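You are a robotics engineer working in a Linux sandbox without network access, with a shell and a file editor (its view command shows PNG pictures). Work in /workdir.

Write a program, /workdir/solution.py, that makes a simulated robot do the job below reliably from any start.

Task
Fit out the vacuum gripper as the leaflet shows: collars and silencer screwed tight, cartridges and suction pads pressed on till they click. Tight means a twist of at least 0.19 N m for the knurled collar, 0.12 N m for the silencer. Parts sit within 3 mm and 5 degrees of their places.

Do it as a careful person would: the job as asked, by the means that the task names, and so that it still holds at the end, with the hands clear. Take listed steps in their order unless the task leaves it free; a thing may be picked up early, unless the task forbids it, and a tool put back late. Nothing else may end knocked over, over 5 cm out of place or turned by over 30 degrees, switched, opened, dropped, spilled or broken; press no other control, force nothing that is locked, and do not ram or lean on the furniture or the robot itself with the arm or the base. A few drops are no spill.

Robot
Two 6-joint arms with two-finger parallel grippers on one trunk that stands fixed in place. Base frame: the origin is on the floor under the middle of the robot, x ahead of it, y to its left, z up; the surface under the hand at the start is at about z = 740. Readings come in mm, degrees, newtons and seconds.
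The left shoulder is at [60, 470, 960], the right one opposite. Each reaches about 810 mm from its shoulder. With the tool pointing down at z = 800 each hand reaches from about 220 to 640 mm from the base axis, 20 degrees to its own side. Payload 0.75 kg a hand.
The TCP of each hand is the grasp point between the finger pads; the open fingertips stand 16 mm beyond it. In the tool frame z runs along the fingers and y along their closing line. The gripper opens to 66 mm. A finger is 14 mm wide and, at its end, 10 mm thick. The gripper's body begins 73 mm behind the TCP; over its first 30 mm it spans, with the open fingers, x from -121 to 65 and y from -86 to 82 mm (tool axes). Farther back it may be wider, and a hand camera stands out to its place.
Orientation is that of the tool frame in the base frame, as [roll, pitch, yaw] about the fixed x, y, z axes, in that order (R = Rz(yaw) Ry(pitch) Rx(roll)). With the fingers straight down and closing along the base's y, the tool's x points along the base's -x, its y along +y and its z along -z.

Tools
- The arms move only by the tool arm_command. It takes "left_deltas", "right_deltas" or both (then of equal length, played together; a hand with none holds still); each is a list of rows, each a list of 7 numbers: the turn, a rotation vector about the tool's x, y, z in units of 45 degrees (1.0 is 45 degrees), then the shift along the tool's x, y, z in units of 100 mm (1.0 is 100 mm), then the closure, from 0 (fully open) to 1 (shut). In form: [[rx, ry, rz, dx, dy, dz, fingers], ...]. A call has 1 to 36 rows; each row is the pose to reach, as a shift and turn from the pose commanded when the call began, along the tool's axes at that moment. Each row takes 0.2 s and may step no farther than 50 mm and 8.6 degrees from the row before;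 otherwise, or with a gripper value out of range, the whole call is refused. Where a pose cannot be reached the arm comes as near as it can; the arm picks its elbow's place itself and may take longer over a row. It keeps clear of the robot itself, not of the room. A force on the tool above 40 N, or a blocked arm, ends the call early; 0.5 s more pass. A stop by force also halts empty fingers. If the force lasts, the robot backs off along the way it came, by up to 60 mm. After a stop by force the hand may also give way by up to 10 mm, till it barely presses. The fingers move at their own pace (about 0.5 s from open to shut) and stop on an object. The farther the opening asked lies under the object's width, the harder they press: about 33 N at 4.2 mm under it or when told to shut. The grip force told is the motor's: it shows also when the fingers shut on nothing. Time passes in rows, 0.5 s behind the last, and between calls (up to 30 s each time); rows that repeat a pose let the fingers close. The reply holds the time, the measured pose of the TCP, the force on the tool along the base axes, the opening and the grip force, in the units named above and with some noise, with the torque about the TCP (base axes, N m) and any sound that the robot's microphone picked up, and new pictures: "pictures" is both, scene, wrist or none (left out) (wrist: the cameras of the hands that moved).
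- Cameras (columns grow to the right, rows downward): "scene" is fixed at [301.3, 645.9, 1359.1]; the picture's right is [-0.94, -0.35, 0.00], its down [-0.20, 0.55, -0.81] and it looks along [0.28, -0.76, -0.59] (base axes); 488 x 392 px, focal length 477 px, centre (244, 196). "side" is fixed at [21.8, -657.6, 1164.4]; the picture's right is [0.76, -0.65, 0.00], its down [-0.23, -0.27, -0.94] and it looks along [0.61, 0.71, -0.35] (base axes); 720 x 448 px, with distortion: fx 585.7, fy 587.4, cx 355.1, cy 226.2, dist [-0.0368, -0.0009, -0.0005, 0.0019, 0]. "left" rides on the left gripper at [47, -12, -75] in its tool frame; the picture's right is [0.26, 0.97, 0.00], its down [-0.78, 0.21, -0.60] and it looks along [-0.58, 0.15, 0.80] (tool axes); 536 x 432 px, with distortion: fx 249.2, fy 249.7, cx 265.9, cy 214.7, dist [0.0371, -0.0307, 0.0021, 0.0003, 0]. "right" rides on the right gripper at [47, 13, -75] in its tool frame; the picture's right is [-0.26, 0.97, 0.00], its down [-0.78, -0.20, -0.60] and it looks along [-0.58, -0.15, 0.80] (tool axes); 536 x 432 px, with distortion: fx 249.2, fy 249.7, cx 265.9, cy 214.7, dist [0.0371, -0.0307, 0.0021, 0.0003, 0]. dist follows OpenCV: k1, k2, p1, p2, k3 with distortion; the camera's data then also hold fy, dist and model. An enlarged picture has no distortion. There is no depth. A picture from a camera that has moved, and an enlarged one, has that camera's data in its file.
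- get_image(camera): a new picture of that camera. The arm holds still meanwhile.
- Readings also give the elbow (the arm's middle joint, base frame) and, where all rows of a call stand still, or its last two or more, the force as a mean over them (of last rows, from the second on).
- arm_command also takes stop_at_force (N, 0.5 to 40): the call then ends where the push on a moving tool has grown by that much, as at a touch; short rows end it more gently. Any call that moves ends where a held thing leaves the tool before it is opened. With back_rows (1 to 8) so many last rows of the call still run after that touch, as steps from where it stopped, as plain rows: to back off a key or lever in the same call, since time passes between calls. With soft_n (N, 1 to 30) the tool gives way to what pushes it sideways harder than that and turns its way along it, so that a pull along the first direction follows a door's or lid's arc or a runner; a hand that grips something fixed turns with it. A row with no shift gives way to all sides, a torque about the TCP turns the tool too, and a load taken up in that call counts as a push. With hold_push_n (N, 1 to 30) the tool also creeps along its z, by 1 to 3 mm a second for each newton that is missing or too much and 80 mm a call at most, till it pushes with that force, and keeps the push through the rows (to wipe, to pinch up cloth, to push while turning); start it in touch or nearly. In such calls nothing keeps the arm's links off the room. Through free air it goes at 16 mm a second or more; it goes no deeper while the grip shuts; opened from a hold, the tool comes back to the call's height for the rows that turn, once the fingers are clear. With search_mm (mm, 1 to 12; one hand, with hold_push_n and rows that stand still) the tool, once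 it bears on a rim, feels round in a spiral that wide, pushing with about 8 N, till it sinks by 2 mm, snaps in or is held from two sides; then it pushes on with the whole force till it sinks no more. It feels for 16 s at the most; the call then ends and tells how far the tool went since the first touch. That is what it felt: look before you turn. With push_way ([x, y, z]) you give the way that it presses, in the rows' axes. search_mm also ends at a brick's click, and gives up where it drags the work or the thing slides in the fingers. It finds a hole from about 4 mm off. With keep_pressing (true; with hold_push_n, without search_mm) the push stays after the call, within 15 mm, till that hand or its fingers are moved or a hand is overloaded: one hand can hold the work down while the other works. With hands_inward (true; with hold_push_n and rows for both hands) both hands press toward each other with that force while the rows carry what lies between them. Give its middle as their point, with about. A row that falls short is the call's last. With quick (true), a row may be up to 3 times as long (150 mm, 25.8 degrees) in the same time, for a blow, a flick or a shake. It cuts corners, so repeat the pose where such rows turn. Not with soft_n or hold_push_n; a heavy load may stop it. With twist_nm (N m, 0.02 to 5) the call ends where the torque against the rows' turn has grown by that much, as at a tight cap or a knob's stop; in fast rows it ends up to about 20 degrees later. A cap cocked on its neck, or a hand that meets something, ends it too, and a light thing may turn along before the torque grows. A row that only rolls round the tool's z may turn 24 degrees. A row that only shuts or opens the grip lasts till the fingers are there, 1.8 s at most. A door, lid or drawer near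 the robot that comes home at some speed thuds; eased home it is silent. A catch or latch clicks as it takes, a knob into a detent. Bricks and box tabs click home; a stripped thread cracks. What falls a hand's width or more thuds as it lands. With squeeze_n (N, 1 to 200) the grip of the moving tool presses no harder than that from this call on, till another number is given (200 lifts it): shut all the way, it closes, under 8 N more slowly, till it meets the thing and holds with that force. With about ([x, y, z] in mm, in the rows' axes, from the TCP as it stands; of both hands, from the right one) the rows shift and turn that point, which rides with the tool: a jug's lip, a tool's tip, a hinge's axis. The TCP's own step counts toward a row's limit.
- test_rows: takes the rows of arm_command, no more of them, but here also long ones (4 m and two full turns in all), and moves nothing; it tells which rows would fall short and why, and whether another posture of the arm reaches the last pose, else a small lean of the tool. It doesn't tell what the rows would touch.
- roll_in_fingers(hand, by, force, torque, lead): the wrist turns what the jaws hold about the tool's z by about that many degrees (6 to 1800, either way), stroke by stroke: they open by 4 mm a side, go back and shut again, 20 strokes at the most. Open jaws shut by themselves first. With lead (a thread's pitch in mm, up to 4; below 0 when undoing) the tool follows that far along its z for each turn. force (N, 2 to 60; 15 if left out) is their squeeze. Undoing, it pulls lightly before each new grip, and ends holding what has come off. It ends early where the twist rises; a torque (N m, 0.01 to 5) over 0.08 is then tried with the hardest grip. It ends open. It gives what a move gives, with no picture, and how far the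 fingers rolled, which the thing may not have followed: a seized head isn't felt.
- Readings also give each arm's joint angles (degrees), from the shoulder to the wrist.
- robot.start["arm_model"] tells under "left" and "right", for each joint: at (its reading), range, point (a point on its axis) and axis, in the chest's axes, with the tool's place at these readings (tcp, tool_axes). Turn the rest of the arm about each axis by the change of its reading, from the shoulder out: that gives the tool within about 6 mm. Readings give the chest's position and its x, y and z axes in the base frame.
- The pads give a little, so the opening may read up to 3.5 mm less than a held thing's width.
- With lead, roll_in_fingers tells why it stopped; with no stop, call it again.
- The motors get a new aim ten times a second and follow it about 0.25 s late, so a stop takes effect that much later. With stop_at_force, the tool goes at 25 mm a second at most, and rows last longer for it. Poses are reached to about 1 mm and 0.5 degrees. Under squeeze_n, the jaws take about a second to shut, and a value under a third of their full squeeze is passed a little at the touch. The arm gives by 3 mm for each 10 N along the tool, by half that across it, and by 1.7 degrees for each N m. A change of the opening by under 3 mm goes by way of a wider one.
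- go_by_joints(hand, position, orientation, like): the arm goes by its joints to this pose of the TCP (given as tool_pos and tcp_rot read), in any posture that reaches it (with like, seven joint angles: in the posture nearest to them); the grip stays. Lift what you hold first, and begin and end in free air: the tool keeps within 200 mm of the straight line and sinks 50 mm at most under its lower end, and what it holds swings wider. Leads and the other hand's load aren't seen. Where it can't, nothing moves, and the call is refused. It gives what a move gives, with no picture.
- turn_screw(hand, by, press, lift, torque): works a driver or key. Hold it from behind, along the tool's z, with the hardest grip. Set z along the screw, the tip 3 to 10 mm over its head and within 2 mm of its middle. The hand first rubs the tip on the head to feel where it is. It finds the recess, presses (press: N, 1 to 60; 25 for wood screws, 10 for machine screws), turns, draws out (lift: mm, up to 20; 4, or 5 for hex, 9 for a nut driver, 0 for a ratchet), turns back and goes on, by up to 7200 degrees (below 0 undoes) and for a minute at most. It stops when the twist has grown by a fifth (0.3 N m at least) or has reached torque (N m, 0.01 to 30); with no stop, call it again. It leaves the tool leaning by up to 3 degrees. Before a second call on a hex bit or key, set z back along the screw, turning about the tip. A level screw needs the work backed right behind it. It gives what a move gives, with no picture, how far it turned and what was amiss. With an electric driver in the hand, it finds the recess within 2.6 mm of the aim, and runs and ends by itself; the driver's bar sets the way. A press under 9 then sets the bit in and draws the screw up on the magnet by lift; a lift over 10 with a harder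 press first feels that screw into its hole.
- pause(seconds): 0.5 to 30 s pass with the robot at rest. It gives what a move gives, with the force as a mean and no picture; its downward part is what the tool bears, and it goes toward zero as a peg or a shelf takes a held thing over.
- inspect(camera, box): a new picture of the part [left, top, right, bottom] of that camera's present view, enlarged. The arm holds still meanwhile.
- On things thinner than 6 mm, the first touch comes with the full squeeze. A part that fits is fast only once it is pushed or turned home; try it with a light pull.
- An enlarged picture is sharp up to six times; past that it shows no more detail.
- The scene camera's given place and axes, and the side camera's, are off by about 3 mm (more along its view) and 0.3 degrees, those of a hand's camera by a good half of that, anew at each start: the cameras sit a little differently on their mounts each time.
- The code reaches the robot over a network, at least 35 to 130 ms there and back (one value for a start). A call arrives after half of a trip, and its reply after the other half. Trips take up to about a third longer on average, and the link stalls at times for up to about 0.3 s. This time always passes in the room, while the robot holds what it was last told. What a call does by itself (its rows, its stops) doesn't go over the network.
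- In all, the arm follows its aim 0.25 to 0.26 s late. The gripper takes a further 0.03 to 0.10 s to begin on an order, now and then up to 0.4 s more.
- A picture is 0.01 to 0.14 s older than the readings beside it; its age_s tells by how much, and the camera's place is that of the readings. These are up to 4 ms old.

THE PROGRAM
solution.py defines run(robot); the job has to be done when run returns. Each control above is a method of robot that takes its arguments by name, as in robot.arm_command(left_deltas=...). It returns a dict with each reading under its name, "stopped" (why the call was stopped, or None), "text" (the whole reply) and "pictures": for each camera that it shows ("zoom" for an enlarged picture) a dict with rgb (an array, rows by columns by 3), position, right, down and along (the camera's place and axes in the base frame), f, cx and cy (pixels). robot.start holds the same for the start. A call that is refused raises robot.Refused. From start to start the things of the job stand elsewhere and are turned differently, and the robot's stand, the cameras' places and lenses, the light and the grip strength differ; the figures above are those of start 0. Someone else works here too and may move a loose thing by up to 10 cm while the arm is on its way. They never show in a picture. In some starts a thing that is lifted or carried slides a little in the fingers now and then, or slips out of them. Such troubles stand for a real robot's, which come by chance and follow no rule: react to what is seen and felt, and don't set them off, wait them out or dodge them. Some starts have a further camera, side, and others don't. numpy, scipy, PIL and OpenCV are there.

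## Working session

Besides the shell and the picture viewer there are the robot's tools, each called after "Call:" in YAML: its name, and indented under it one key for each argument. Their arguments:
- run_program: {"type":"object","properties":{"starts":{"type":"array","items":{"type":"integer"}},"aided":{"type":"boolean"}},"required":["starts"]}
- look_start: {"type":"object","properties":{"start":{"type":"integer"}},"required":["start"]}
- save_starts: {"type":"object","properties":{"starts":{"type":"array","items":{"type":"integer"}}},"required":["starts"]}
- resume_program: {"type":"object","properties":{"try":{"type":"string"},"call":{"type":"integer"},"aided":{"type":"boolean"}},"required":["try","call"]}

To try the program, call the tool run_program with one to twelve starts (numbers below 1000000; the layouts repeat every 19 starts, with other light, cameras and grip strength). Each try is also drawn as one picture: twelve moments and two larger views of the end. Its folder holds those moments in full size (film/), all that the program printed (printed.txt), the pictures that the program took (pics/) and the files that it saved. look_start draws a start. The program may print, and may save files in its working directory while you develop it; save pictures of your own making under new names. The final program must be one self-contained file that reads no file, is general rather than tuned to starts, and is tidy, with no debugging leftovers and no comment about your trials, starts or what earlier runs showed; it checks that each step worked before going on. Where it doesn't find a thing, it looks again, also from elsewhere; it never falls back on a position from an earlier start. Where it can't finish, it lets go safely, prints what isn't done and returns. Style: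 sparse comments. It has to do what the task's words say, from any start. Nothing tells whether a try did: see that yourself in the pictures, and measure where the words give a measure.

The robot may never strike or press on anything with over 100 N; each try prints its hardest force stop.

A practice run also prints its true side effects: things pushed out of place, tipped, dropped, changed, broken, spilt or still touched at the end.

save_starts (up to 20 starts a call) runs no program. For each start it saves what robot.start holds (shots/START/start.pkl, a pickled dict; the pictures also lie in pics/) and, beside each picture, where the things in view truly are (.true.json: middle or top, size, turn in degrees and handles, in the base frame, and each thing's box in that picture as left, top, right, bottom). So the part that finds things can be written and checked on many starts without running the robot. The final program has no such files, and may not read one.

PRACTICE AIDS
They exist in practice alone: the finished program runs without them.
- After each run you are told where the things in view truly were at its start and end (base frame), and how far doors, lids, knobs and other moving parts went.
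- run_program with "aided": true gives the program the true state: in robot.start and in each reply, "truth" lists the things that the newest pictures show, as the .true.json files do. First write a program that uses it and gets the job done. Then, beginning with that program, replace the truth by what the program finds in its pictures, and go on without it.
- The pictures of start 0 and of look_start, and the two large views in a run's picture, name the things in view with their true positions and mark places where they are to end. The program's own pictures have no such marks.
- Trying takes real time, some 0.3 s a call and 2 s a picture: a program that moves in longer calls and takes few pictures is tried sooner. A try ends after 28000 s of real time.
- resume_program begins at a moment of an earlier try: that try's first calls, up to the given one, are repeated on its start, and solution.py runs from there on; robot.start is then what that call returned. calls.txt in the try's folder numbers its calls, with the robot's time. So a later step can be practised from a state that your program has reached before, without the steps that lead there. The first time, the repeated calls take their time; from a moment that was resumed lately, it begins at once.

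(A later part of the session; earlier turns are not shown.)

```bash
cd /workdir; cat src/d_see.py src/e_hunt.py
```

```text
# ---------------------------------------------------------------- seeing

class View:
    """One picture with its lens."""

    def __init__(self, pic):
        self.rgb = pic["rgb"]
        self.focal = np.array([pic["f"], pic.get("fy", pic["f"])])
        self.centre = np.array([pic["cx"], pic["cy"]]) - 0.5
        self.dist = pic.get("dist", [0] * 5)
        u, _, vt = np.linalg.svd(np.array([pic["right"], pic["down"], pic["along"]], float).T)
        self.pose = frame(u @ vt, pic["position"])
        self.size = np.array(self.rgb.shape[1::-1])
        self.tone = cv2.GaussianBlur(np.sqrt(self.rgb.astype(np.float32) + 12), (0, 0), 0.7)
        self.maps, self.hues = None, {}

    def pixels(self, Q):
        x, y = (Q[:, :2] / np.maximum(Q[:, 2:], 1.0)).T
        k1, k2, p1, p2, k3 = self.dist
        r2 = np.minimum(x * x + y * y, 2.5)
        g = 1 + r2 * (k1 + r2 * (k2 + r2 * k3))
        return self.focal * np.c_[x * g + 2 * p1 * x * y + p2 * (r2 + 2 * x * x),
                                  y * g + p1 * (r2 + 2 * y * y) + 2 * p2 * x * y] + self.centre

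    def tint_map(self, hue):
        """A half-size map of where the picture has this hue."""
        if hue not in self.hues:
            h, s, v = cv2.split(cv2.cvtColor(self.rgb.astype(np.float32) / 255, cv2.COLOR_RGB2HSV))
            like = np.exp(-0.5 * (((h - hue + 180) % 360 - 180) / 9) ** 2) * np.clip((s - 0.25) / 0.2, 0, 1)
            like = cv2.dilate(cv2.blur(like * (v > 0.12), (2, 2)), np.ones((5, 5), np.uint8))
            self.hues[hue] = np.pad(like[::2, ::2], 1)
        return self.hues[hue]

    def tinted(self, hue, Q):
        at = (self.pixels(Q) / 2 + 1).astype(np.float32)[None]
        return cv2.remap(self.tint_map(hue), at, None, cv2.INTER_LINEAR)[0]

    def crossings(self, uv, normal, reach):
        """Offsets and strengths of the edges met along each normal."""
        steps = np.arange(-reach - 1, reach + 2)[None, :, None] * normal[:, None]
        along = np.c_[-normal[:, 1], normal[:, 0]]
        strip = sum(cv2.remap(self.tone, ((uv + o * along)[:, None] + steps).astype(np.float32), None,
                              cv2.INTER_LINEAR, borderMode=cv2.BORDER_REPLICATE) for o in (-1.2, 0, 1.2))
        g = np.linalg.norm(strip[:, 2:] - strip[:, :-2], axis=2) / 3
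        a, b, c = g[:, :-2], g[:, 1:-1], g[:, 2:]
        peak = (b > a) & (b >= c)
        offset = np.arange(1 - reach, reach) + peak * 0.5 * (a - c) / np.minimum(a - 2 * b + c, -1e-6)
        strength = peak * b * b / (b * b + 0.6)
        keep = np.argsort(-strength, axis=1)[:, :6]
        return np.take_along_axis(offset, keep, 1), np.take_along_axis(strength, keep, 1)

    def edge_maps(self):
        """Half-size maps of edge strength for six directions, less their clutter."""
        if self.maps is None:
            gx, gy = (cv2.Sobel(self.tone, cv2.CV_32F, *o, scale=0.25) for o in ((1, 0), (0, 1)))
            xx, yy, xy = (gx * gx).sum(2), (gy * gy).sum(2), (gx * gy).sum(2)
            size, angle = np.hypot(xx - yy, 2 * xy), np.arctan2(2 * xy, xx - yy)
            maps = []
            for k in range(6):
                m = size / (size + 1.2) * np.maximum(np.cos(angle - k * np.pi / 3), 0) ** 2
                m = cv2.dilate(m.astype(np.float32), np.ones((3, 3), np.uint8))[::2, ::2]
                maps.append(np.pad(cv2.GaussianBlur(m, (0, 0), 1.0) - cv2.GaussianBlur(m, (0, 0), 6), 1))
            self.maps = np.array(maps)
        return self.maps


class Body:
    """Shapes that move together. free holds, as columns, the nudges it may be off by (one sigma)."""

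    def __init__(self, pose, items, free=None):
        self.pose, self.items = pose, items
        self.free = np.zeros((6, 0)) if free is None else free


def on_table(shift, turn=0.0):
    return np.diag([shift, shift, 0, 0, 0, turn * DEG])[:, [0, 1, 5]]


def behind_fingers(Q, fingers, margin):
    """Which points (camera axes) the convex pieces of the fingers cover."""
    xy = Q[:, :2] / np.maximum(Q[:, 2:], 1.0)
    covered = np.zeros(len(Q), bool)
    for V in fingers:
        H = cv2.convexHull((V[:, :2] / V[:, 2:]).astype(np.float32))[:, 0].astype(float)
        side = unit(np.roll(H, -1, 0) - H)
        out = np.c_[side[:, 1], -side[:, 0]]
        covered |= (xy @ out.T - (H * out).sum(1) < margin).all(1)
    return covered


class Fit:
    """Lays the edges of some bodies onto a picture, by moving the camera and the bodies."""

    def __init__(self, view, eye, free, bodies, screens=(), fingers=(), margin=0.02):
        self.view, self.eye0, self.bodies = view, eye, bodies
        self.frees = [free] + [b.free for b in bodies]
        self.cuts = np.cumsum([0] + [f.shape[1] for f in self.frees])
        self.screens, self.fingers, self.margin = list(screens), fingers, margin
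        self.put(np.zeros(self.cuts[-1]))
        self.score, self.spread = 0.0, np.eye(self.cuts[-1])
        self.hits = self.weights = np.zeros(0)
        self.owner = np.zeros((0, 2), int)

    def put(self, x):
        self.x = x
        moves = [f @ x[a:b] for f, a, b in zip(self.frees, self.cuts, self.cuts[1:])]
        self.eye = nudge(self.eye0, moves[0])
        self.poses = [nudge(b.pose, m) for b, m in zip(self.bodies, moves[1:])]

    def sample(self):
        """Picks the edge points that are in plain view."""
        view, eye, to_eye = self.view, self.eye[:3, 3], inv(self.eye)
        solids, rows = list(self.screens), [np.zeros((0, 9))]
        for i, (body, pose) in enumerate(zip(self.bodies, self.poses)):
            for j, (shape, place) in enumerate(body.items):
                solids.append((shape, pose @ place))
                e = shape.outline(apply(inv(pose @ place), eye))
                e = e[e[:, 6] > 0]
                rows.append(np.c_[apply(place, e[:, :3]), e[:, 3:6] @ place[:3, :3].T, e[:, 6],
                                  np.full(len(e), i), np.full(len(e), j)])
        self.take(np.vstack(rows))
        P = self.placed()[0]
        Q = apply(to_eye, P)
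        uv = view.pixels(Q)
        seen = (Q[:, 2] > 20) & (uv > 4).all(1) & (uv < view.size - 5).all(1)
        seen &= ~behind_fingers(Q, self.fingers, self.margin)
        for shape, pose in solids:
            k, back = np.flatnonzero(seen), inv(pose)
            seen[k] = ~shape.hides(apply(back, P[k]), apply(back, eye))
        self.take(self.rows[seen])
        return len(self.rows) >= 12

    def take(self, rows):
        self.rows, self.weights, self.owner = rows, rows[:, 6], rows[:, 7:].astype(int)
        self.hits = np.zeros(len(rows))

    def placed(self):
        T = np.array(self.poses)[self.owner[:, 0]]
        arm, tangent = (np.einsum("nij,nj->ni", T[:, :3, :3], self.rows[:, k:k + 3]) for k in (0, 3))
        return arm + T[:, :3, 3], tangent, arm

    def flow(self):
        """Pixels of the points, their normals, and how they move with each unknown."""
        P, tangent, arm = self.placed()
        to_eye = inv(self.eye)
        Q = apply(to_eye, P)
        uv = self.view.pixels(Q)
        G = np.stack([(self.view.pixels(Q + 0.01 * a) - uv) / 0.01 for a in self.eye[:3, :3]], 2)
        t = unit(np.einsum("nij,nj->ni", G, tangent))
        J = np.zeros((len(P), 2, len(self.x)))
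        for i, (free, a, b) in enumerate(zip(self.frees, self.cuts, self.cuts[1:])):
            if b > a:
                k = self.owner[:, 0] == i - 1 if i else slice(None)
                lever = arm[k] if i else P - self.eye[:3, 3]
                J[k, :, a:b] = (1 if i else -1) * np.concatenate([G[k], np.cross(lever[:, None], G[k])], 2) @ free
        return uv, np.c_[t[:, 1], -t[:, 0]], J

    def settle(self, widths):
        uv, normal, J = self.flow()
        offsets, strengths = self.view.crossings(uv, normal, int(2.2 * widths[0]) + 2)
        J = np.einsum("ni,nij->nj", normal, J)
        step = np.zeros(len(self.x))
        for width in widths:
            miss = offsets - (J @ step)[:, None]
            w = strengths * np.exp(-0.5 * (miss / width) ** 2)
            self.hits = w.max(1)
            w *= (self.weights / (w.sum(1) + 0.25) / max(width, 1.5) ** 2)[:, None]
            H = J.T @ (J * w.sum(1)[:, None]) + np.eye(len(step))
            step = np.linalg.solve(H, J.T @ (w * offsets).sum(1) - self.x)
        self.spread = np.linalg.inv(H)
        self.put(self.x + step)
        self.score = float(self.hits @ self.weights / self.weights.sum())

    def guesses(self, count):
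        """The best places on a grid along the directions in which the picture is least sure."""
        uv, normal, J = (a[::1 + len(self.rows) // 350] for a in self.flow())
        _, size, ways = np.linalg.svd(J.reshape(-1, J.shape[2]) / np.sqrt(len(J)), full_matrices=False)
        steps = np.ceil(2.8 * size[:4] / 3.5).astype(int)
        while np.prod(2 * steps + 1) > 7000:
            steps = np.floor(steps * 0.9).astype(int)
        grid = np.stack(np.meshgrid(*[np.arange(-n, n + 1) * 2.8 / max(n, 1) for n in steps]), -1)
        grid = grid.reshape(-1, len(steps))
        grid = grid[(grid ** 2).sum(1) < 11] @ ways[:len(steps)]
        maps = self.view.edge_maps()
        at = (uv / 2 + 1.5).astype(np.float32) + np.tensordot(grid.astype(np.float32) / 2, J.astype(np.float32), (1, 2))
        col, row = (np.clip(at[..., k], 0, maps.shape[2 - k] - 1).astype(np.int32) for k in (0, 1))
        way = np.round(np.arctan2(normal[:, 1], normal[:, 0]) * 6 / np.pi).astype(int) % 6
        worth = maps[way, row, col].mean(1) - 0.002 * (grid ** 2).sum(1)
        found = []
        for _ in range(count):
            k = worth.argmax()
            if np.isfinite(worth[k]):
                found.append(self.x + grid[k])
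            worth[np.linalg.norm((grid - grid[k]) @ ways.T * size, axis=1) < 8] = -np.inf
        return found

    def run(self, tries=3):
        if not self.sample():
            return self
        results = []
        for x in [self.x] + (self.guesses(tries) if tries else []):
            self.put(x)
            self.settle((5, 4, 3, 2.5, 2))
            self.settle((2.5, 2, 1.5, 1.2))
            results.append((self.score - 0.002 * self.x @ self.x, len(results), self.x))
        self.put(max(results)[2])
        self.score = 0.0
        if self.sample():
            self.settle((2.5, 2, 1.5, 1.2))
            self.settle((1.2, 1.0, 1.0))
        return self.run(8) if 0 < tries < 8 and self.score < 0.55 else self

    def support(self, body, item=None):
        """The share of a body's, or of one item's, edges that the picture bears out, and their number."""
        k = self.owner[:, 0] == body
        if item is not None:
            k &= self.owner[:, 1] == item
        return float(self.hits[k] @ self.weights[k] / max(self.weights[k].sum(), 1e-6)), int(k.sum())


def hunt(view, items, centre, span, yaws, count, step=4.0):
    """The likeliest poses on the table of a body, within span of centre."""
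    to_eye, eye = inv(view.pose), view.pose[:3, 3]
    (fx, fy), (cx, cy) = view.focal, view.centre
    lens = np.array([[fx / 2, 0, cx / 2 + 1], [0, fy / 2, cy / 2 + 1], [0, 0, 1]]) @ to_eye[:3]
    size = tuple(int(2 * s / step) + 1 for s in span)
    corner = np.array([-span[0], -span[1], 0])

    def swept(image, point):
        H = lens @ np.c_[[step, 0, 0, 0], [0, step, 0, 0], np.r_[point + corner, 1]]
        return cv2.warpPerspective(image, H, size, flags=cv2.WARP_INVERSE_MAP | cv2.INTER_LINEAR)

    worth = np.zeros((len(yaws), size[1], size[0]), np.float32)
    for total, yaw in zip(worth, yaws):
        pose = flat(centre[0], centre[1], yaw, TABLE)
        placed = [(shape, pose @ place) for shape, place in items]
        edges = [(T, s.outline(apply(inv(T), eye))) for s, T in placed]
        E = np.vstack([np.c_[apply(T, e[:, :3]), e[:, 3:6] @ T[:3, :3].T][e[:, 6] > 0] for T, e in edges])
        for shape, T in placed:
            E = E[~shape.hides(apply(inv(T), E[:, :3]), apply(inv(T), eye))]
        E = E[::1 + len(E) // 130]
        way = view.pixels(apply(to_eye, E[:, :3] + E[:, 3:])) - view.pixels(apply(to_eye, E[:, :3]))
        for point, k in zip(E[:, :3], np.round(np.arctan2(-way[:, 0], way[:, 1]) * 6 / np.pi).astype(int) % 6):
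            total += swept(view.edge_maps()[k], point) / len(E)
        tints = [(hue, apply(T, point)) for shape, T in placed for hue, point in shape.tints]
        for hue, point in tints:
            total += swept(view.tint_map(hue), point) * 0.2 / max(len(tints), 4)
    found = []
    for _ in range(count):
        k, row, col = np.unravel_index(worth.argmax(), worth.shape)
        found.append(flat(centre[0] - span[0] + col * step, centre[1] - span[1] + row * step, yaws[k], TABLE))
        near = np.cos(np.asarray(yaws) - yaws[k]) > np.cos(20 * DEG)
        worth[near, max(row - 4, 0):row + 5, max(col - 4, 0):col + 5] = -1
    return found


def find(view, items, centre, span, yaws):
    """The pose of a body in a fixed camera's picture, and how well the picture bears it out."""
    best = (0.0, None)
    for pose in hunt(view, items, centre, span, yaws, 4):
        fit = Fit(view, view.pose, np.zeros((6, 0)), [Body(pose, items, on_table(5, 3))]).run(0)
        tints = [view.tinted(hue, apply(inv(view.pose) @ fit.poses[0] @ place, [point]))[0]
                 for shape, place in items for hue, point in shape.tints]
        score = fit.score + 0.3 * (np.mean(tints) - 0.8 if tints else 0)
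        best = max(best, (score, fit.poses[0]), key=first)
    return best
```

```bash
cd /workdir; cat src/f_arm.py src/g_bench.py
```

```text
# ---------------------------------------------------------------- arms

# Friction lets each joint lag its command by PLAY; its weight adds SAG times as much.
PLAY = np.array([0.16, 0.98, 0.38, 0.1, 0.2, 0.17]) * DEG
SAG = np.array([0, 1.2, 1.0, 0, 0.2, 0])
LOCAL = np.array([1.2, 1.2, 1.2, 0.4 * DEG, 0.4 * DEG, 0.4 * DEG])
FINE = [0, 1, 4]
SPAN = 66.0
REACH, STEADY_REACH = 599.0, 583.0
WRIST = np.array([0.0, 0.0, -200.0])


class Trouble(Exception):
    """A step that did not work."""


def cross_matrix(v):
    return np.array([[0, -v[2], v[1]], [v[2], 0, -v[0]], [-v[1], v[0], 0]])


def lean(heading, tilt):
    """Fingers down, their tips tilted away along heading, the camera on the near side."""
    return rot(UP * heading) @ rot([0, np.pi - tilt, 0])


def moved(T, by):
    return frame(T[:3, :3], T[:3, 3] + by)


def raised(T, height):
    return moved(T, UP * height)


def between(A, B, mm, degrees):
    d = gap(B, A)
    n = int(max(np.linalg.norm(d[:3]) / mm, np.linalg.norm(d[3:]) / (degrees * DEG))) + 1
    return [nudge(A, d * (k + 1) / n) for k in range(n)]


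class Chain:
    """The arm as its motors reckon it."""

    def __init__(self, model, chest):
        self.joints = [k for k, (lo, hi) in enumerate(model["range"]) if hi > lo]
        self.at, self.range = (np.radians(model[k])[self.joints] for k in ("at", "range"))
        self.points = apply(chest, model["point"])[self.joints]
        self.axes = unit(np.array(model["axis"])[self.joints] @ chest[:3, :3].T)
        self.tool = chest @ frame(Rotation.from_matrix(np.transpose(model["tool_axes"])).as_matrix(), model["tcp"])

    def forward(self, q):
        """The tool's pose and its Jacobian."""
        R, t, axes, points = np.eye(3), np.zeros(3), np.zeros((6, 3)), np.zeros((6, 3))
        for k in range(6):
            axes[k], points[k] = R @ self.axes[k], R @ self.points[k] + t
            R = R @ rot(self.axes[k] * (q[k] - self.at[k]))
            t = points[k] - R @ self.points[k]
        T = frame(R, t) @ self.tool
        return T, np.vstack([np.cross(axes, T[:3, 3] - points).T, axes.T])


class Arm:
    """Moves one hand to true poses: takes up the play in its joints and learns how its readings err."""

    def __init__(self, robot, side):
        start = robot.start
        self.robot, self.side = robot, side
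        self.chain = Chain(start["arm_model"][side], frame(np.transpose(start["chest axes"]), start["chest position"]))
        self.q = self.aim = np.radians(start[side + "_joint angles"])[self.chain.joints]
        self.closure = 0.0
        self.error = np.zeros(15)
        self.doubt = np.diag(np.r_[np.array([1.5, 1.5, 1.5, 2.5, 2.5, 2.5]) * DEG, 7, 7, 4, LOCAL] ** 2)
        self.read(start)
        told = frame(Rotation.from_euler("xyz", start[side + "_tcp_rot"], degrees=True).as_matrix(),
                     start[side + "_tool_pos"])
        self.mount = inv(told) @ View(start["pictures"][side]).pose
        self.roll_way = np.sign(self.chain.axes[5] @ self.chain.tool[:3, 2])
        self.held = self.hold = None
        self.clicked = False

    def read(self, reply):
        q = np.radians(reply[self.side + "_joint angles"])[self.chain.joints]
        self.forget(abs(q - self.q))
        self.q, self.opening = q, reply[self.side + "_opening"]
        self.push = reply[self.side + "_wrist_force"][2]
        if self.push < 5:
            self.aim = np.clip(self.aim, q - self.slack(q), q + self.slack(q))
        self.twist = -self.chain.forward(q)[0][:3, 2] @ reply[self.side + "_ft_torque"]

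    def forget(self, travel):
        kept = np.exp(-np.linalg.norm(travel * [3, 3, 3, 2, 2, 1]) - 0.02 * (travel.max() > 0.2 * DEG))
        fade = np.r_[np.ones(9), np.full(6, kept)]
        self.error *= fade
        self.doubt = self.doubt * np.outer(fade, fade) + np.diag(
            np.r_[travel * 0.01 * DEG * [1, 1, 1, 2, 2, 0.2], 0, 0, 0, (1 - kept ** 2) * LOCAL ** 2])

    def true(self, q):
        T, J = self.chain.forward(q + self.error[:6])
        return nudge(T, self.error[9:] + np.r_[self.error[6:9], 0, 0, 0]), J

    @property
    def pose(self):
        return self.true(self.q)[0]

    @property
    def shoulder(self):
        return self.chain.points[1] + self.error[6:9]

    @property
    def rolled(self):
        return self.roll_way * self.q[5] / DEG

    def eye_doubt(self):
        """The camera's pose, how it hangs on the errors, and its covariance."""
        T, J = self.true(self.q)
        eye, shift = T @ self.mount, np.eye(6)
        shift[:3, 3:] = -cross_matrix(eye[:3, 3] - T[:3, 3])
        H = shift @ np.c_[J, np.eye(6)[:, :3], np.eye(6)]
        return eye, H, H @ self.doubt @ H.T

    def learn(self, seen, spread):
        """Takes in where a picture has put the camera."""
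        for _ in range(3):
            eye, H, S = self.eye_doubt()
            K = self.doubt @ H.T @ np.linalg.inv(S)
            self.error += K @ gap(seen, eye)
        self.doubt -= K @ (S - np.linalg.inv(np.linalg.inv(spread) + np.linalg.inv(S))) @ K.T

    def stretch(self, T):
        return np.linalg.norm(apply(T, WRIST) - self.shoulder)

    def drawn_in(self, T):
        """T, moved level towards the shoulder as far as the reach asks for."""
        d = apply(T, WRIST) - self.shoulder
        over = max(np.hypot(*d[:2]) - np.sqrt(REACH ** 2 - d[2] ** 2), 0)
        return moved(T, -over * unit(d * [1, 1, 0]))

    def solve(self, T, q=None):
        """Joint angles for T, near q or else in the arm's usual posture."""
        if q is None:
            out = apply(T, WRIST) - self.shoulder
            turn = np.arctan2(out[1], out[0])
            q = np.array([turn * np.sign(self.chain.axes[0][2]), 0.4, 1.3, 0, 1.3, 0])
            q[5] = self.roll_way * rotvec(self.chain.forward(q)[0][:3, :3].T @ T[:3, :3])[2]
        for _ in range(25):
            at, J = self.true(q)
            miss = gap(T, at)
            if np.linalg.norm(miss * [1, 1, 1, 200, 200, 200]) < 0.02:
                return q
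            step = np.linalg.lstsq(J, miss, rcond=None)[0]
            q = np.clip(q + step * min(1, 0.25 / abs(step).max()), *self.chain.range.T)
        raise Trouble("the %s hand cannot reach there" % self.side)

    def slack(self, q):
        out = np.hypot(*(apply(self.chain.forward(q)[0], WRIST) - self.chain.points[1])[:2])
        return PLAY * [1, out / 530, 1, 1, 1, 1]

    def play(self, aims, **options):
        """Commands these joint angles, one after the other."""
        goals = [self.chain.forward(aim - SAG * self.slack(aim))[0] for aim in [self.aim, *aims]]
        poses = goals[:1]
        for goal in goals[1:]:
            poses += between(poses[-1], goal, 48, 23.5 if "twist_nm" in options else 8.4)
        for k in range(0, len(poses) - 1, 36):
            steps = [inv(poses[k]) @ T for T in poses[k + 1:k + 37]]
            rows = [[*map(float, np.r_[rotvec(T[:3, :3]) / (45 * DEG), T[:3, 3] / 100]), self.closure] for T in steps]
            reply = self.robot.arm_command(**{self.side + "_deltas": rows}, **options)
            self.aim = aims[-1]
            self.read(reply)
            self.clicked |= any(sound in str(reply.get("heard")) for sound in ("snap", "click"))
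            if reply["stopped"] or "search_mm" in options:
                self.aim = self.q + SAG * self.slack(self.q)
                if "search_mm" not in options and "torque grew" not in reply["stopped"]:
                    raise Trouble(reply["stopped"])
        return reply

    def drive(self, path):
        """Goes through joint angles, each joint led by its play."""
        reached, aims = self.q, [self.aim]
        for q in path:
            moves = abs(q - reached) > 0.025 * DEG
            aims.append(np.where(moves, q + self.slack(q) * np.sign(q - reached), aims[-1]))
            reached = np.where(moves, q, reached)
        self.play(aims[1:])

    def joints_along(self, poses, q):
        path = [q]
        for T in poses:
            path.append(self.solve(T, path[-1]))
        return path

    def line(self, *goals, mm=10.0):
        poses = [self.pose]
        for T in goals:
            poses += between(poses[-1], self.drawn_in(T), mm, 5)
        self.drive(self.joints_along(poses[1:], self.q)[1:])

    def shift(self, point, step, lead=0.9):
        """Moves a point (tool axes) a little, by waist, shoulder and wrist alone."""
        T, J = self.true(self.q)
        J = J[:3] - cross_matrix(T[:3, :3] @ point) @ J[3:]
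        by = np.zeros(6)
        by[FINE] = np.linalg.solve(J[:, FINE], step)
        slack = self.slack(self.q)
        way = np.sign(by) * (abs(by) > 0.2 * slack)
        start = self.aim + lead * way * np.clip(slack - way * (self.aim - self.q), 0, 2 * slack)
        self.play([start + by / 2, start + by])

    def roll(self, to, pace, twist=5.0):
        """Rolls the wrist alone to that angle. True if the twist ended it."""
        by = np.eye(6)[5] * self.roll_way * (to - self.rolled) * DEG
        n = int(min(abs(to - self.rolled) / pace + 1, 36))
        return bool(self.play([self.aim + by * (k + 1) / n for k in range(n)], twist_nm=twist)["stopped"])

    def fingers(self, opening, **options):
        self.closure = float(np.clip(1 - opening / SPAN, 0, 1))
        self.play([self.aim], **options)

    def picture(self):
        return View(self.play([self.aim], pictures="wrist")["pictures"][self.side])


# ---------------------------------------------------------------- the bench

class Thing:
    """Something on the bench. Its place is given on its base, or in the room if it has none."""

    def __init__(self, kind, place, base=None, free=None):
        self.kind, self.place, self.base, self.free = kind, place, base, free

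    @property
    def pose(self):
        return self.base.pose @ self.place if self.base else self.place

    @property
    def shape(self):
        return SHAPES[self.kind]


def finger_screens(arm):
    return [apply(inv(arm.mount), V) for V in finger_pieces(arm.opening)]


class Bench:
    """What stands where, kept up to date from the pictures."""

    def __init__(self, robot):
        self.robot = robot
        self.frame, self.leaflet = Thing("frame", None), Thing("leaflet", None)
        self.boards = [Thing(kind, None) for kind in STOCK]
        self.things = [self.frame, self.leaflet] + self.boards
        for board in self.boards:
            self.things += [Thing(kind, flat(x, y, 0, z), board) for kind, x, y, z in STOCK[board.kind]]
        self.lost = []

    def put(self, part, place, base=None):
        part.place, part.base, part.free = place, base, None if base else on_table(2.5)[:, :2]
        self.things.append(part)

    def lose(self, part):
        if part in self.things:
            self.things.remove(part)
        self.lost.append(part)

    def group(self, root):
        return [root] + [t for t in self.things if t.base is root]

    def items(self, root):
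        return [(t.shape, HERE if t is root else t.place) for t in self.group(root)]

    def snap(self, camera):
        return View(self.robot.get_image(camera=camera)["pictures"][camera])

    def survey(self, more_views):
        """Finds fixture, boards and leaflet in the scene picture, or else in one of the further views."""
        self.scene = self.first_scene = self.snap("scene")
        for view in chain([self.scene], more_views):
            for root in [self.frame, *self.boards, self.leaflet]:
                if root.place is None:
                    yaws = np.arange(-60, 61, 2) if root is self.leaflet else np.arange(0, 360, 6)
                    area = ((700, 0), (200, 360)) if root is self.leaflet else ((480, 0), (240, 480))
                    score, place = find(view, self.items(root), *area, yaws * DEG)
                    if score > (0.5 if view is self.scene else 0.42):
                        root.place = place
                        root.free = on_table(*((4, 1.5) if view is self.scene else (10, 3))) if root in self.boards else None
            missing = [t.kind for t in self.things if t.place is None]
            if not missing:
                return
        raise Trouble("the %s is not to be found" % missing[0])

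    def follow_boards(self):
        """Looks whether a board has been moved."""
        view = self.scene = self.snap("scene")
        for board in self.boards:
            yaws = rotvec(board.place[:3, :3])[2] + np.arange(-48, 49, 4) * DEG
            score, place = find(view, self.items(board), board.place[:2, 3], (130, 130), yaws)
            if score > 0.3:
                board.place, board.free = place, on_table(4, 1.5)

    def calibrate(self, arm):
        """Finds how the camera sits on the hand, from the fingers in its picture."""
        view = arm.picture()
        free = np.diag([2.2] * 3 + [0.2 * DEG] * 3)
        fit = Fit(view, arm.mount, free, [Body(HERE, [(finger_shape(arm.opening), HERE)])]).run(4)
        if fit.score > 0.55:
            arm.mount = fit.eye
        return fit

    def look(self, arm, view=None):
        """Corrects the hand's pose, and those of the loose things. Tells how well each thing shows."""
        view = view or arm.picture()
        eye, _, S = arm.eye_doubt()
        roots = [t for t in self.things if t.base is None and t is not self.leaflet]
        free = np.linalg.cholesky(S)
        fingers = finger_screens(arm)
        screens = [(self.leaflet.shape, self.leaflet.pose)] + ([(arm.held.shape, arm.pose @ arm.hold)] if arm.held else [])
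        fit = Fit(view, eye, free, [Body(t.place, self.items(t), t.free) for t in roots], screens, fingers).run()
        self.fit = fit
        if fit.score < 0.42:
            return {}
        arm.learn(fit.eye, 4 * free @ fit.spread[:6, :6] @ free.T)
        shown = {}
        for k, root in enumerate(roots):
            share, count = fit.support(k)
            if root.free is not None and share > 0.4 and count > 20:
                root.place = fit.poses[k]
                if root in self.boards:
                    root.free = on_table(1.0, 0.4)
            for j, thing in enumerate(self.group(root)):
                share, count = fit.support(k, j)
                if count > 15:
                    shown[thing] = share
        return shown

    def look_at_grip(self, arm, view):
        """Corrects how the held part sits between the fingers. True if it is seen there."""
        pivot = frame(None, PINCH)
        fingers = finger_screens(arm)
        fits = []
        for loose in (1, 3):
            free = np.diag([1.2 * loose, 0.3, 1.2 * loose, 1.0 * DEG, 3 * loose * DEG])
            body = Body(pivot, [(arm.held.shape, inv(pivot) @ arm.hold)], np.vstack([free, np.zeros(5)]))
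            fits.append(Fit(view, arm.mount, np.zeros((6, 0)), [body], fingers=fingers, margin=0.008).run())
        fit = self.fit.also = fits[fits[1].score > fits[0].score + 0.1]
        if fit.score > 0.35:
            arm.hold = fit.poses[0] @ inv(pivot) @ arm.hold
        return fit.score > 0.35

    def gauge(self, arm, part):
        """Corrects how high a fitted part sits and how it leans. True if it is seen there."""
        spec, view = PARTS[part.kind], arm.picture()
        self.look(arm, view)
        screens = [(t.shape, t.pose) for t in self.group(self.frame) if t is not part]
        pivot, loose, fits = frame(None, UP * 6), (4 if spec.clicks else 0.5) * DEG, []
        for height in {part.place[2, 3], TOP + spec.rest, TOP + spec.home}:
            body = Body(self.frame.pose @ flat(*part.place[:2, 3], 0, height) @ pivot, [(part.shape, inv(pivot))],
                        np.diag([0.8, 0.8, 3, loose, loose, 0])[:, :5])
            fits.append(Fit(view, arm.pose @ arm.mount, np.zeros((6, 0)), [body], screens, finger_screens(arm)).run())
        fit = self.fit.also = max(fits, key=lambda fit: fit.score)
        if fit.score > 0.4:
            seen = inv(self.frame.pose) @ fit.poses[0] @ inv(pivot)
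            part.place = frame(seen[:3, :3], (*part.place[:2, 3], seen[2, 3]))
        return fit.score > 0.4

    def close_up(self, point):
        """An enlarged scene picture round a point."""
        view = self.scene
        middle = np.clip(view.pixels(apply(inv(view.pose), [point]))[0], (100, 75), view.size - (100, 75))
        box = np.r_[middle - (100, 75), middle + (100, 75)].astype(int).tolist()
        return View(self.robot.inspect(camera="scene", box=box)["pictures"]["zoom"])

    def level(self, point):
        """The height of the surface under a point."""
        tops = [TABLE]
        for thing in [self.frame] + self.boards:
            p = apply(inv(thing.pose), point)[:2]
            tops += [TABLE + b[5] for b in thing.shape.boxes if (b[:2] < p).all() and (p < b[3:5]).all()]
        return max(tops)

    def sightings(self, view, part, centre, span, fingers=()):
        """The poses in which the picture may show a stray part, each with its score."""
        eye, middle, found = view.pose[:3, 3], UP * PARTS[part.kind].height / 2, []
        for rest, yaws in resting_ways(part.kind):
            for pose in hunt(view, [(part.shape, rest)], centre, (span, span), yaws, 8, 2.5):
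                for height in (0, 8, 14, 26, TOP):
                    foot = pose[:3, 3] + (eye - pose[:3, 3]) * height / (eye[2] - TABLE)
                    if abs(self.level(foot) - foot[2]) < 2:
                        T = frame(pose[:3, :3], foot) @ rest
                        if not self.taken(view, apply(T, middle)):
                            score, T = self.match(view, part, T, on_table(3, 8 * (len(yaws) > 1)), fingers)
                            found.append((score - 0.4 * self.unchanged(part, T), T))
        return found

    def unchanged(self, part, pose):
        """The share of a part in that pose where the scene picture is still as it was at first."""
        view, spec = self.scene, PARTS[part.kind]
        P = apply(pose, [(x, y, u * spec.height) for x in (-4, 4) for y in (-4, 4) for u in (0.25, 0.45, 0.65, 0.85)])
        hidden = np.any([t.shape.hides(apply(inv(t.pose), P), apply(inv(t.pose), view.pose[:3, 3])) for t in self.things], 0)
        at = view.pixels(apply(inv(view.pose), P)).astype(np.float32)[None]
        change = view.tone - self.first_scene.tone
        change = np.linalg.norm(change - np.median(change, (0, 1)), axis=2)
        return np.mean((cv2.remap(change, at, None, cv2.INTER_LINEAR, borderValue=9)[0] < 1.2) & ~hidden)

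    def taken(self, view, point):
        """Whether a known part shows at that point of the picture."""
        eye = view.pose[:3, 3]
        rays = [apply(t.pose, UP * PARTS[t.kind].height / 2) - eye for t in self.things if t.kind in PARTS]
        return any(np.linalg.norm(np.cross(ray, unit(point - eye))) < 12 for ray in rays)

    def match(self, view, part, pose, free, fingers=()):
        """How well the picture shows the part near that pose, and the pose that it shows."""
        screens = [(t.shape, t.pose) for t in self.things]
        body = Body(pose, [(part.shape, HERE)], free)
        fit = Fit(view, view.pose, np.zeros((6, 0)), [body], screens, fingers).run(0)
        tints = [view.tinted(hue, apply(inv(view.pose) @ fit.poses[0], [p]))[0] for hue, p in part.shape.tints]
        return fit.score * min(len(fit.hits) / 40, 1) + 0.4 * (np.mean(tints) - 0.8 if tints else 0), fit.poses[0]

    def bare_table(self, points, margin):
        """Which of the points had only the table's own colour round them in the scene picture."""
        view = self.scene
        hue, depth, _ = cv2.split(cv2.cvtColor(cv2.blur(view.rgb, (3, 3)).astype(np.float32) / 255, cv2.COLOR_RGB2HSV))
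        a = np.arange(16) * np.pi / 8
        ring = np.vstack([np.c_[np.cos(a), np.sin(a), 0 * a] * margin * u for u in (0.3, 0.65, 1)])
        at = view.pixels(apply(inv(view.pose), (np.array(points)[:, None] + ring).reshape(-1, 3))).astype(np.float32)
        hue, depth = (cv2.remap(m, at.reshape(len(points), -1, 2), None, cv2.INTER_NEAREST) for m in (hue, depth))
        return ((abs(hue - np.median(hue)) < 30) & (depth > 0.4 * np.median(depth))).mean(1)
```

```bash
cd /workdir; cat src/h_plan.py src/i_hand.py
```

```text
# ---------------------------------------------------------------- planning

TRAVEL = TABLE + 195
GAPE = 14.0
ROLL_POINT = PINCH * [0, 0, 1]


def pinch_pose(point, R, pinch=PINCH):
    return frame(R, point - R @ pinch)


def tip_depth(T):
    """How far the fingertips' lowest corner lies under the point where they pinch."""
    return max(-T[2, :3] @ (np.multiply(tip, (1, 0, 1)) - PINCH) for tip in (TIP_NEAR, TIP_FAR))


def bearing(arm, point):
    return np.arctan2(*(point - arm.shoulder)[1::-1])


def shaft(arm, T):
    """The way from T up to the height of travel."""
    rise = max(TRAVEL - apply(T, PINCH)[2], 0.0)
    return [arm.drawn_in(raised(T, h)) for h in np.linspace(0, rise, int(np.ceil(rise / 24)) + 1)]


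def room(bench, arm, poses, opening, without=(), rise=0.0):
    """The least room that the hand has to spare in these poses, and as it rises from them."""
    P, keep = hand_points(arm.side, opening)
    least = 30.0
    for T in poses:
        W = apply(T, P)
        least = min(least, (W[:, 2] - TABLE - keep).min())
        for thing in bench.things:
            near = np.linalg.norm((W - thing.pose[:3, 3])[:, :2], axis=1) < (60 if thing.kind in PARTS else 400)
            if least >= 0 and thing not in without and near.any():
                clear = thing.shape.distance(apply(inv(thing.pose), W[near]), rise) - keep[near]
                least = min(least, clear.min())
    return least


def covered(bench, part, foot):
    """Whether a part that stands there would meet the fixture on its way up."""
    spec = PARTS[part.kind]
    top = apply(inv(bench.frame.pose), [foot + UP * spec.height])
    return foot[2] < TABLE + 30 and bench.frame.shape.distance(top, TOP)[0] < spec.width / 2 + 2


@dataclass
class Stance:
    """A pose in which the hand pinches a part, and the step aside from there to where the way up is free."""
    cost: float = np.inf
    pose: np.ndarray = None
    aside: np.ndarray = None


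def stance(bench, arm, part, foot, tilt, rise):
    """The best way to pinch the part at foot with that tilt, and to lift it by rise."""
    spec = PARTS[part.kind]
    point, opening, best = foot + UP * spec.pinch, spec.width + GAPE, Stance()
    for back in (0, 14, 28) if foot[2] < TABLE + 30 else (0,):
        for turn in (0, 12, -12, 25, -25, 40, -40, 60, -60, 85, -85):
            heading = bearing(arm, point) + turn * DEG
            T = pinch_pose(point, lean(heading, tilt * DEG))
            T = raised(T, max(tip_depth(T) + 1.0 - spec.pinch, 0))
            aside = rot(UP * heading) @ (-back, 0, min(back, 9))
            stretch = max(arm.stretch(T), arm.stretch(raised(T, rise)))
            cost = 0.05 * abs(turn) + 0.4 * max(stretch - 572, 0) + 0.5 * back
            if stretch < REACH - 8 and cost < best.cost and not covered(bench, part, foot + aside):
                spare = room(bench, arm, [moved(T, aside), arm.drawn_in(moved(T, aside + UP * 48))], opening, [part], 48)
                if spare > 0 and back:
                    spare = min(spare, room(bench, arm, [T, moved(T, aside / 2)], opening, [part]))
                if spare > 0 and cost + 2 * max(3 - spare, 0) < best.cost:
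                    best = Stance(cost + 2 * max(3 - spare, 0), T, aside)
    return best


def carry_plan(bench, arm, part, start, end, rise, bound=np.inf):
    """The cheapest way for one hand to take the part from start to end: its cost, and the two stances."""
    best = (bound, None, None)
    for tilt in range(0, 41, 3):
        if tilt < best[0]:
            B = stance(bench, arm, part, end, tilt, rise)
            if tilt + B.cost < best[0] and not B.aside.any():
                A = stance(bench, arm, part, start, tilt, 25)
                best = min(best, (tilt + A.cost + B.cost, A, B), key=first)
    return best


def screw_plan(bench, arm, part, point):
    """The pose in which the hand is to turn the part, its cost, and how far it may roll each way."""
    for tilt in range(0, 33):
        T = pinch_pose(point, lean(bearing(arm, point), tilt * DEG), ROLL_POINT)
        if arm.stretch(T) < STEADY_REACH:
            for half in (140, 90, 50):
                poses = [T @ flat(0, 0, a * DEG) for a in np.linspace(-half, half, 11)]
                if room(bench, arm, poses, PARTS[part.kind].width + GAPE, [part]) > -1:
                    return tilt + 500 / half, T, half
    return np.inf, None, 0


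def clear_spots(bench, part):
    """Places on the bare table, round the fixture, with room for the part."""
    margin = PARTS[part.kind].width / 2 + 16
    grid = np.array([(x, y, 0) for x in range(-110, 160, 15) for y in range(-150, 151, 15)], float)
    P = apply(bench.frame.pose, grid)
    clear = bench.bare_table(P, margin) > 0.9
    for thing in bench.things:
        if thing is not part:
            for h in (5, 45):
                clear &= thing.shape.distance(apply(inv(thing.pose), P + UP * h)) > margin
    return P[clear]


# ---------------------------------------------------------------- handling

class Hand(Arm):
    """An arm that picks up, fits and screws, looking as it goes."""

    def __init__(self, robot, side, bench):
        super().__init__(robot, side)
        self.bench = bench
        out = np.sign(self.shoulder[1]) * 60 * DEG
        self.rest = frame(lean(out, 0), self.shoulder + rot(UP * out) @ (250, 0, 80))

    def at(self, point):
        return apply(self.pose, point)

    @property
    def foot(self):
        return self.hold[:3, 3]

    def grips(self, part):
        return -6 < self.opening - PARTS[part.kind].width < 4

    def gape(self, part):
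        self.closure = 1 - (PARTS[part.kind].width + GAPE) / SPAN

    def travel(self, T, above=0.0):
        """Goes up, over and down to that height above T."""
        up = self.joints_along(shaft(self, self.pose)[1:], self.q)
        down = self.joints_along(shaft(self, raised(T, above))[1:], self.solve(self.drawn_in(raised(T, above))))[::-1]
        far = np.linalg.norm(gap(self.true(up[-1])[0], self.true(down[0])[0])[:3])
        n = int(max(far / 38, abs(up[-1] - down[0]).max() / (7 * DEG))) + 2
        self.drive(up[1:] + list(np.linspace(up[-1], down[0], n)[1:]) + down[1:])

    def park(self):
        if np.linalg.norm(gap(self.pose, self.rest)[:3]) > 50:
            self.travel(self.rest)

    def approach(self, T, above):
        """Comes to that height above T, by the short way if it is close by."""
        if np.linalg.norm((self.at(PINCH) - apply(T, PINCH))[:2]) < 15:
            self.line(raised(self.pose, max(apply(T, PINCH)[2] + above + 12 - self.at(PINCH)[2], 0)), raised(T, above + 12))
        else:
            self.travel(T, above + 25)
            self.bench.look(self)
        self.line(raised(T, above))

    def lower(self, point, goal, within=0.8, tries=12, under=3.0):
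        """Comes down till the point (tool axes) is at goal, or that little under it, steering it in on the way."""
        for _ in range(tries):
            miss = goal - self.at(point)
            if -1.2 < miss[2] < under and np.linalg.norm(miss[:2]) < within or self.push > 7 and miss[2] > -4:
                break
            if self.push > 13:
                raise Trouble("the %s hand met something" % self.side)
            dz = np.clip(0.7 * miss[2], -12, 0) if miss[2] < under - 1 else 0.5 * miss[2]
            self.shift(point, np.r_[0.9 * miss[:2], dz])

    def lift(self, height):
        """Rises plumb, in short steps."""
        goal = self.at(PINCH) + UP * height
        for _ in range(int(height / 5) + 2):
            miss = goal - self.at(PINCH)
            if miss[2] > 3:
                self.shift(PINCH, np.r_[0.8 * miss[:2], min(miss[2], 6 if miss[2] > height - 10 else 14)], 1.0)

    def sink(self, goal, force, past=4.0, click=False):
        """Lowers the held part till it pushes that hard, clicks, or is that far past goal."""
        for _ in range(26):
            miss = goal - self.at(self.foot)
            if self.push > force or miss[2] > past or click and self.clicked:
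                break
            if self.push < 5:
                self.shift(self.foot, np.r_[0.8 * miss[:2], np.clip(0.4 * miss[2], -8, -2.5)])
            else:
                self.shift(self.foot, np.r_[np.clip(miss[:2], -2, 2), -3.5], 0)

    def seek(self):
        """Feels round on a rim till the held part sinks in."""
        down = self.pose[:3, :3].T @ -UP
        self.play([self.aim] * 3, hold_push_n=7, search_mm=4, push_way=down.tolist())

    def ease(self):
        """Takes the push off what the hand bears on."""
        if self.push > 4:
            self.play([(self.aim + self.q) / 2, self.q])
        for _ in range(3):
            if self.push > 5:
                self.shift(PINCH, UP * self.push, 0)

    def regard(self):
        view = self.picture()
        self.bench.look(self, view)
        if not self.bench.look_at_grip(self, view) and not self.grips(self.held):
            raise Trouble("the %s has left the fingers" % self.held.kind)

    def see(self, part):
        if self.bench.look(self).get(part, 0) < 0.25:
            self.bench.lose(part)
            raise Trouble("the %s is not where it was" % part.kind)

    def pinch(self, part, stance, height):
        """Comes down on the part, with the tool turned as in the stance, and shuts the fingers at that height on it."""
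        T, over = stance.pose, PARTS[part.kind].height - height
        self.line(pinch_pose(apply(part.pose, UP * height) + stance.aside * [1, 1, 0] + UP * (over + 14), T[:3, :3]))
        self.see(part)
        point = apply(part.pose, UP * height)
        point[2] = max(point[2], part.pose[2, 3] + tip_depth(T) + 0.5)
        self.lower(PINCH, point + (stance.aside if stance.aside.any() else UP * (over + 3)), 1.8)
        self.lower(PINCH, point)
        self.ease()
        self.fingers(0, squeeze_n=200)
        if not self.grips(part):
            self.bench.lose(part)
            raise Trouble("the fingers did not close on the %s" % part.kind)
        self.held, self.hold = part, inv(self.pose) @ part.pose
        self.hold[1, 3] -= apply(self.hold, UP * height)[1]
        self.bench.things.remove(part)
        self.clicked = False

    def take_out(self, aside):
        """Lifts the held part off its pin, and out from under the fixture if it stands there."""
        if aside.any():
            self.lift(aside[2] + 1)
            self.lower(PINCH, self.at(PINCH) + aside * [1, 1, 0], 2, 4)
        self.lift(22)

    def upright(self, foot):
        """The pose in which the held part stands upright at foot."""
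        R = rot(np.cross((self.pose @ self.hold)[:3, 2], UP)) @ self.pose[:3, :3]
        return pinch_pose(foot, R, self.foot)

    def bring(self, foot, T):
        """Carries the part, upright, to just above foot."""
        self.travel(pinch_pose(foot, T[:3, :3], self.foot), 38)
        self.regard()
        self.line(self.upright(foot + UP * 14), mm=8)
        self.regard()

    def let_go(self, place, base=None):
        part, self.held = self.held, None
        self.bench.put(part, place, base)
        self.fingers(PARTS[part.kind].width + GAPE)

    def set_down(self, foot, T):
        self.bring(foot, T)
        self.lower(self.foot, foot + UP * 3, 3)
        self.sink(foot, 5.5)
        self.ease()
        self.let_go(frame(None, self.at(self.foot) * [1, 1, 0] + UP * TABLE))

    def entered(self, seat):
        """Whether the held part is in its hole or on its post. In doubt it looks."""
        spec = PARTS[seat.kind]
        mouth = seat.point(spec.mouth)
        if not self.clicked and (spec.depth < 5 or -5 < self.at(self.foot)[2] - mouth[2] < -1):
            self.regard()
        off = self.at(self.foot) - mouth
        return self.clicked or off[2] < -min(4.0, 0.55 * spec.depth) and np.linalg.norm(off[:2]) < 4.5

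    def insert(self, seat, T):
        """Starts the held part into its hole or onto its post."""
        mouth = seat.point(PARTS[seat.kind].mouth)
        self.bring(mouth, T)
        for _ in range(4):
            self.clicked = False
            self.lower(self.foot, mouth + UP * 3.5, under=np.inf)
            self.sink(mouth, 5.5, 5.5)
            if self.entered(seat):
                return
            self.seek()
            if self.entered(seat):
                return
            self.ease()
            self.lift(16)
            self.regard()
            self.line(self.upright(mouth + UP * 12), mm=6)
            self.regard()
        raise Trouble("the %s does not go in" % seat.kind)

    def press(self, seat):
        """Takes the held part down to where it rests, or till it clicks, and lets go."""
        spec = PARTS[seat.kind]
        if spec.clicks:
            self.sink(seat.point(spec.rest), 26, 8, click=True)
        self.sink(seat.point(spec.rest), 12 if spec.clicks else 5.5)
        if spec.depth > 5:
            self.ease()
        seat.part = self.held
        self.let_go(flat(*seat.at, 0, max(self.at(self.foot)[2] - TABLE, TOP + spec.rest)), self.bench.frame)

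    def straighten(self, seat):
        """Moves the top of the held part over its seat, and lets go."""
        spec = PARTS[seat.kind]
        top = apply(self.hold, UP * spec.height)
        self.lower(top, np.r_[seat.point(0)[:2], self.at(top)[2] - 1], 0.5, 6)
        seat.part = self.held
        self.let_go(flat(*seat.at, 0, TOP + spec.home), self.bench.frame)

    def gauge(self, part):
        """Rises clear of the fitted part, leans back to see it from the side, and looks how it sits."""
        spec = PARTS[part.kind]
        clear = self.drawn_in(raised(self.pose, apply(part.pose, UP * (spec.height + 16))[2] - self.at(PINCH)[2]))
        for tilt in (24, 16, 0):
            T = pinch_pose(apply(clear, PINCH), clear[:3, :3] @ rot([0, min(slant(clear) - tilt, 0) * DEG, 0]))
            if room(self.bench, self, [T], spec.width + GAPE) > 2:
                break
        self.line(clear, T, mm=8)
        return self.bench.gauge(self, part)

    def screw(self, part):
        """Runs the part down its thread, stroke by stroke, and tightens it. True once it is tight."""
        spec = PARTS[part.kind]
        _, T, half = screw_plan(self.bench, self, part, apply(part.pose, UP * spec.turn_at))
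        self.gape(part)
        self.approach(T, spec.height - spec.turn_at + 14)
        if not self.bench.gauge(self, part):
            self.see(part)
        firm, tight = False, 0
        for stroke in range(int(spec.turns * 360 / half) + 12):
            if stroke:
                self.roll(-50 if firm else -half, 23)
            self.lower(ROLL_POINT, apply(part.pose, UP * spec.turn_at), 1.4, 6)
            self.fingers(0, squeeze_n=200 if firm else spec.light)
            if not self.grips(part):
                raise Trouble("the fingers did not close on the %s" % part.kind)
            start = self.rolled
            stopped = self.roll(-5, 3, spec.twist) if firm else self.roll(half, 15, 0.4 * spec.twist)
            turned = self.rolled - start
            part.place[2, 3] = max(part.place[2, 3] - turned / 380 * spec.pitch, TOP + spec.home)
            tight = tight + (turned < 25) if firm and stopped else 0
            firm = stopped or not firm and part.place[2, 3] <= TOP + spec.home
            self.fingers(spec.width + GAPE - 2)
            off = (apply(part.pose, UP * spec.turn_at) - self.at(ROLL_POINT)) * [1, 1, 0]
            if np.linalg.norm(off) > 3.5:
                self.lower(ROLL_POINT, self.at(ROLL_POINT) + off, 2, 4)
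            if tight > 1:
                break
        self.roll(0, 23)
        return tight > 1

    def withdraw(self):
        """Backs off upward after a mishap. It keeps a part that it still holds."""
        self.ease()
        self.play([self.aim])
        if self.held and not self.grips(self.held):
            self.held.place, self.held.base = self.pose @ self.hold, None
            self.bench.lose(self.held)
            self.held = None
        if not self.held and self.closure == 1 and self.opening > 5:
            self.fingers(self.opening + GAPE)
        if self.at(PINCH)[2] < TRAVEL - 30:
            self.lift(25)
            self.line(raised(self.pose, TRAVEL - self.at(PINCH)[2]), mm=20)
```

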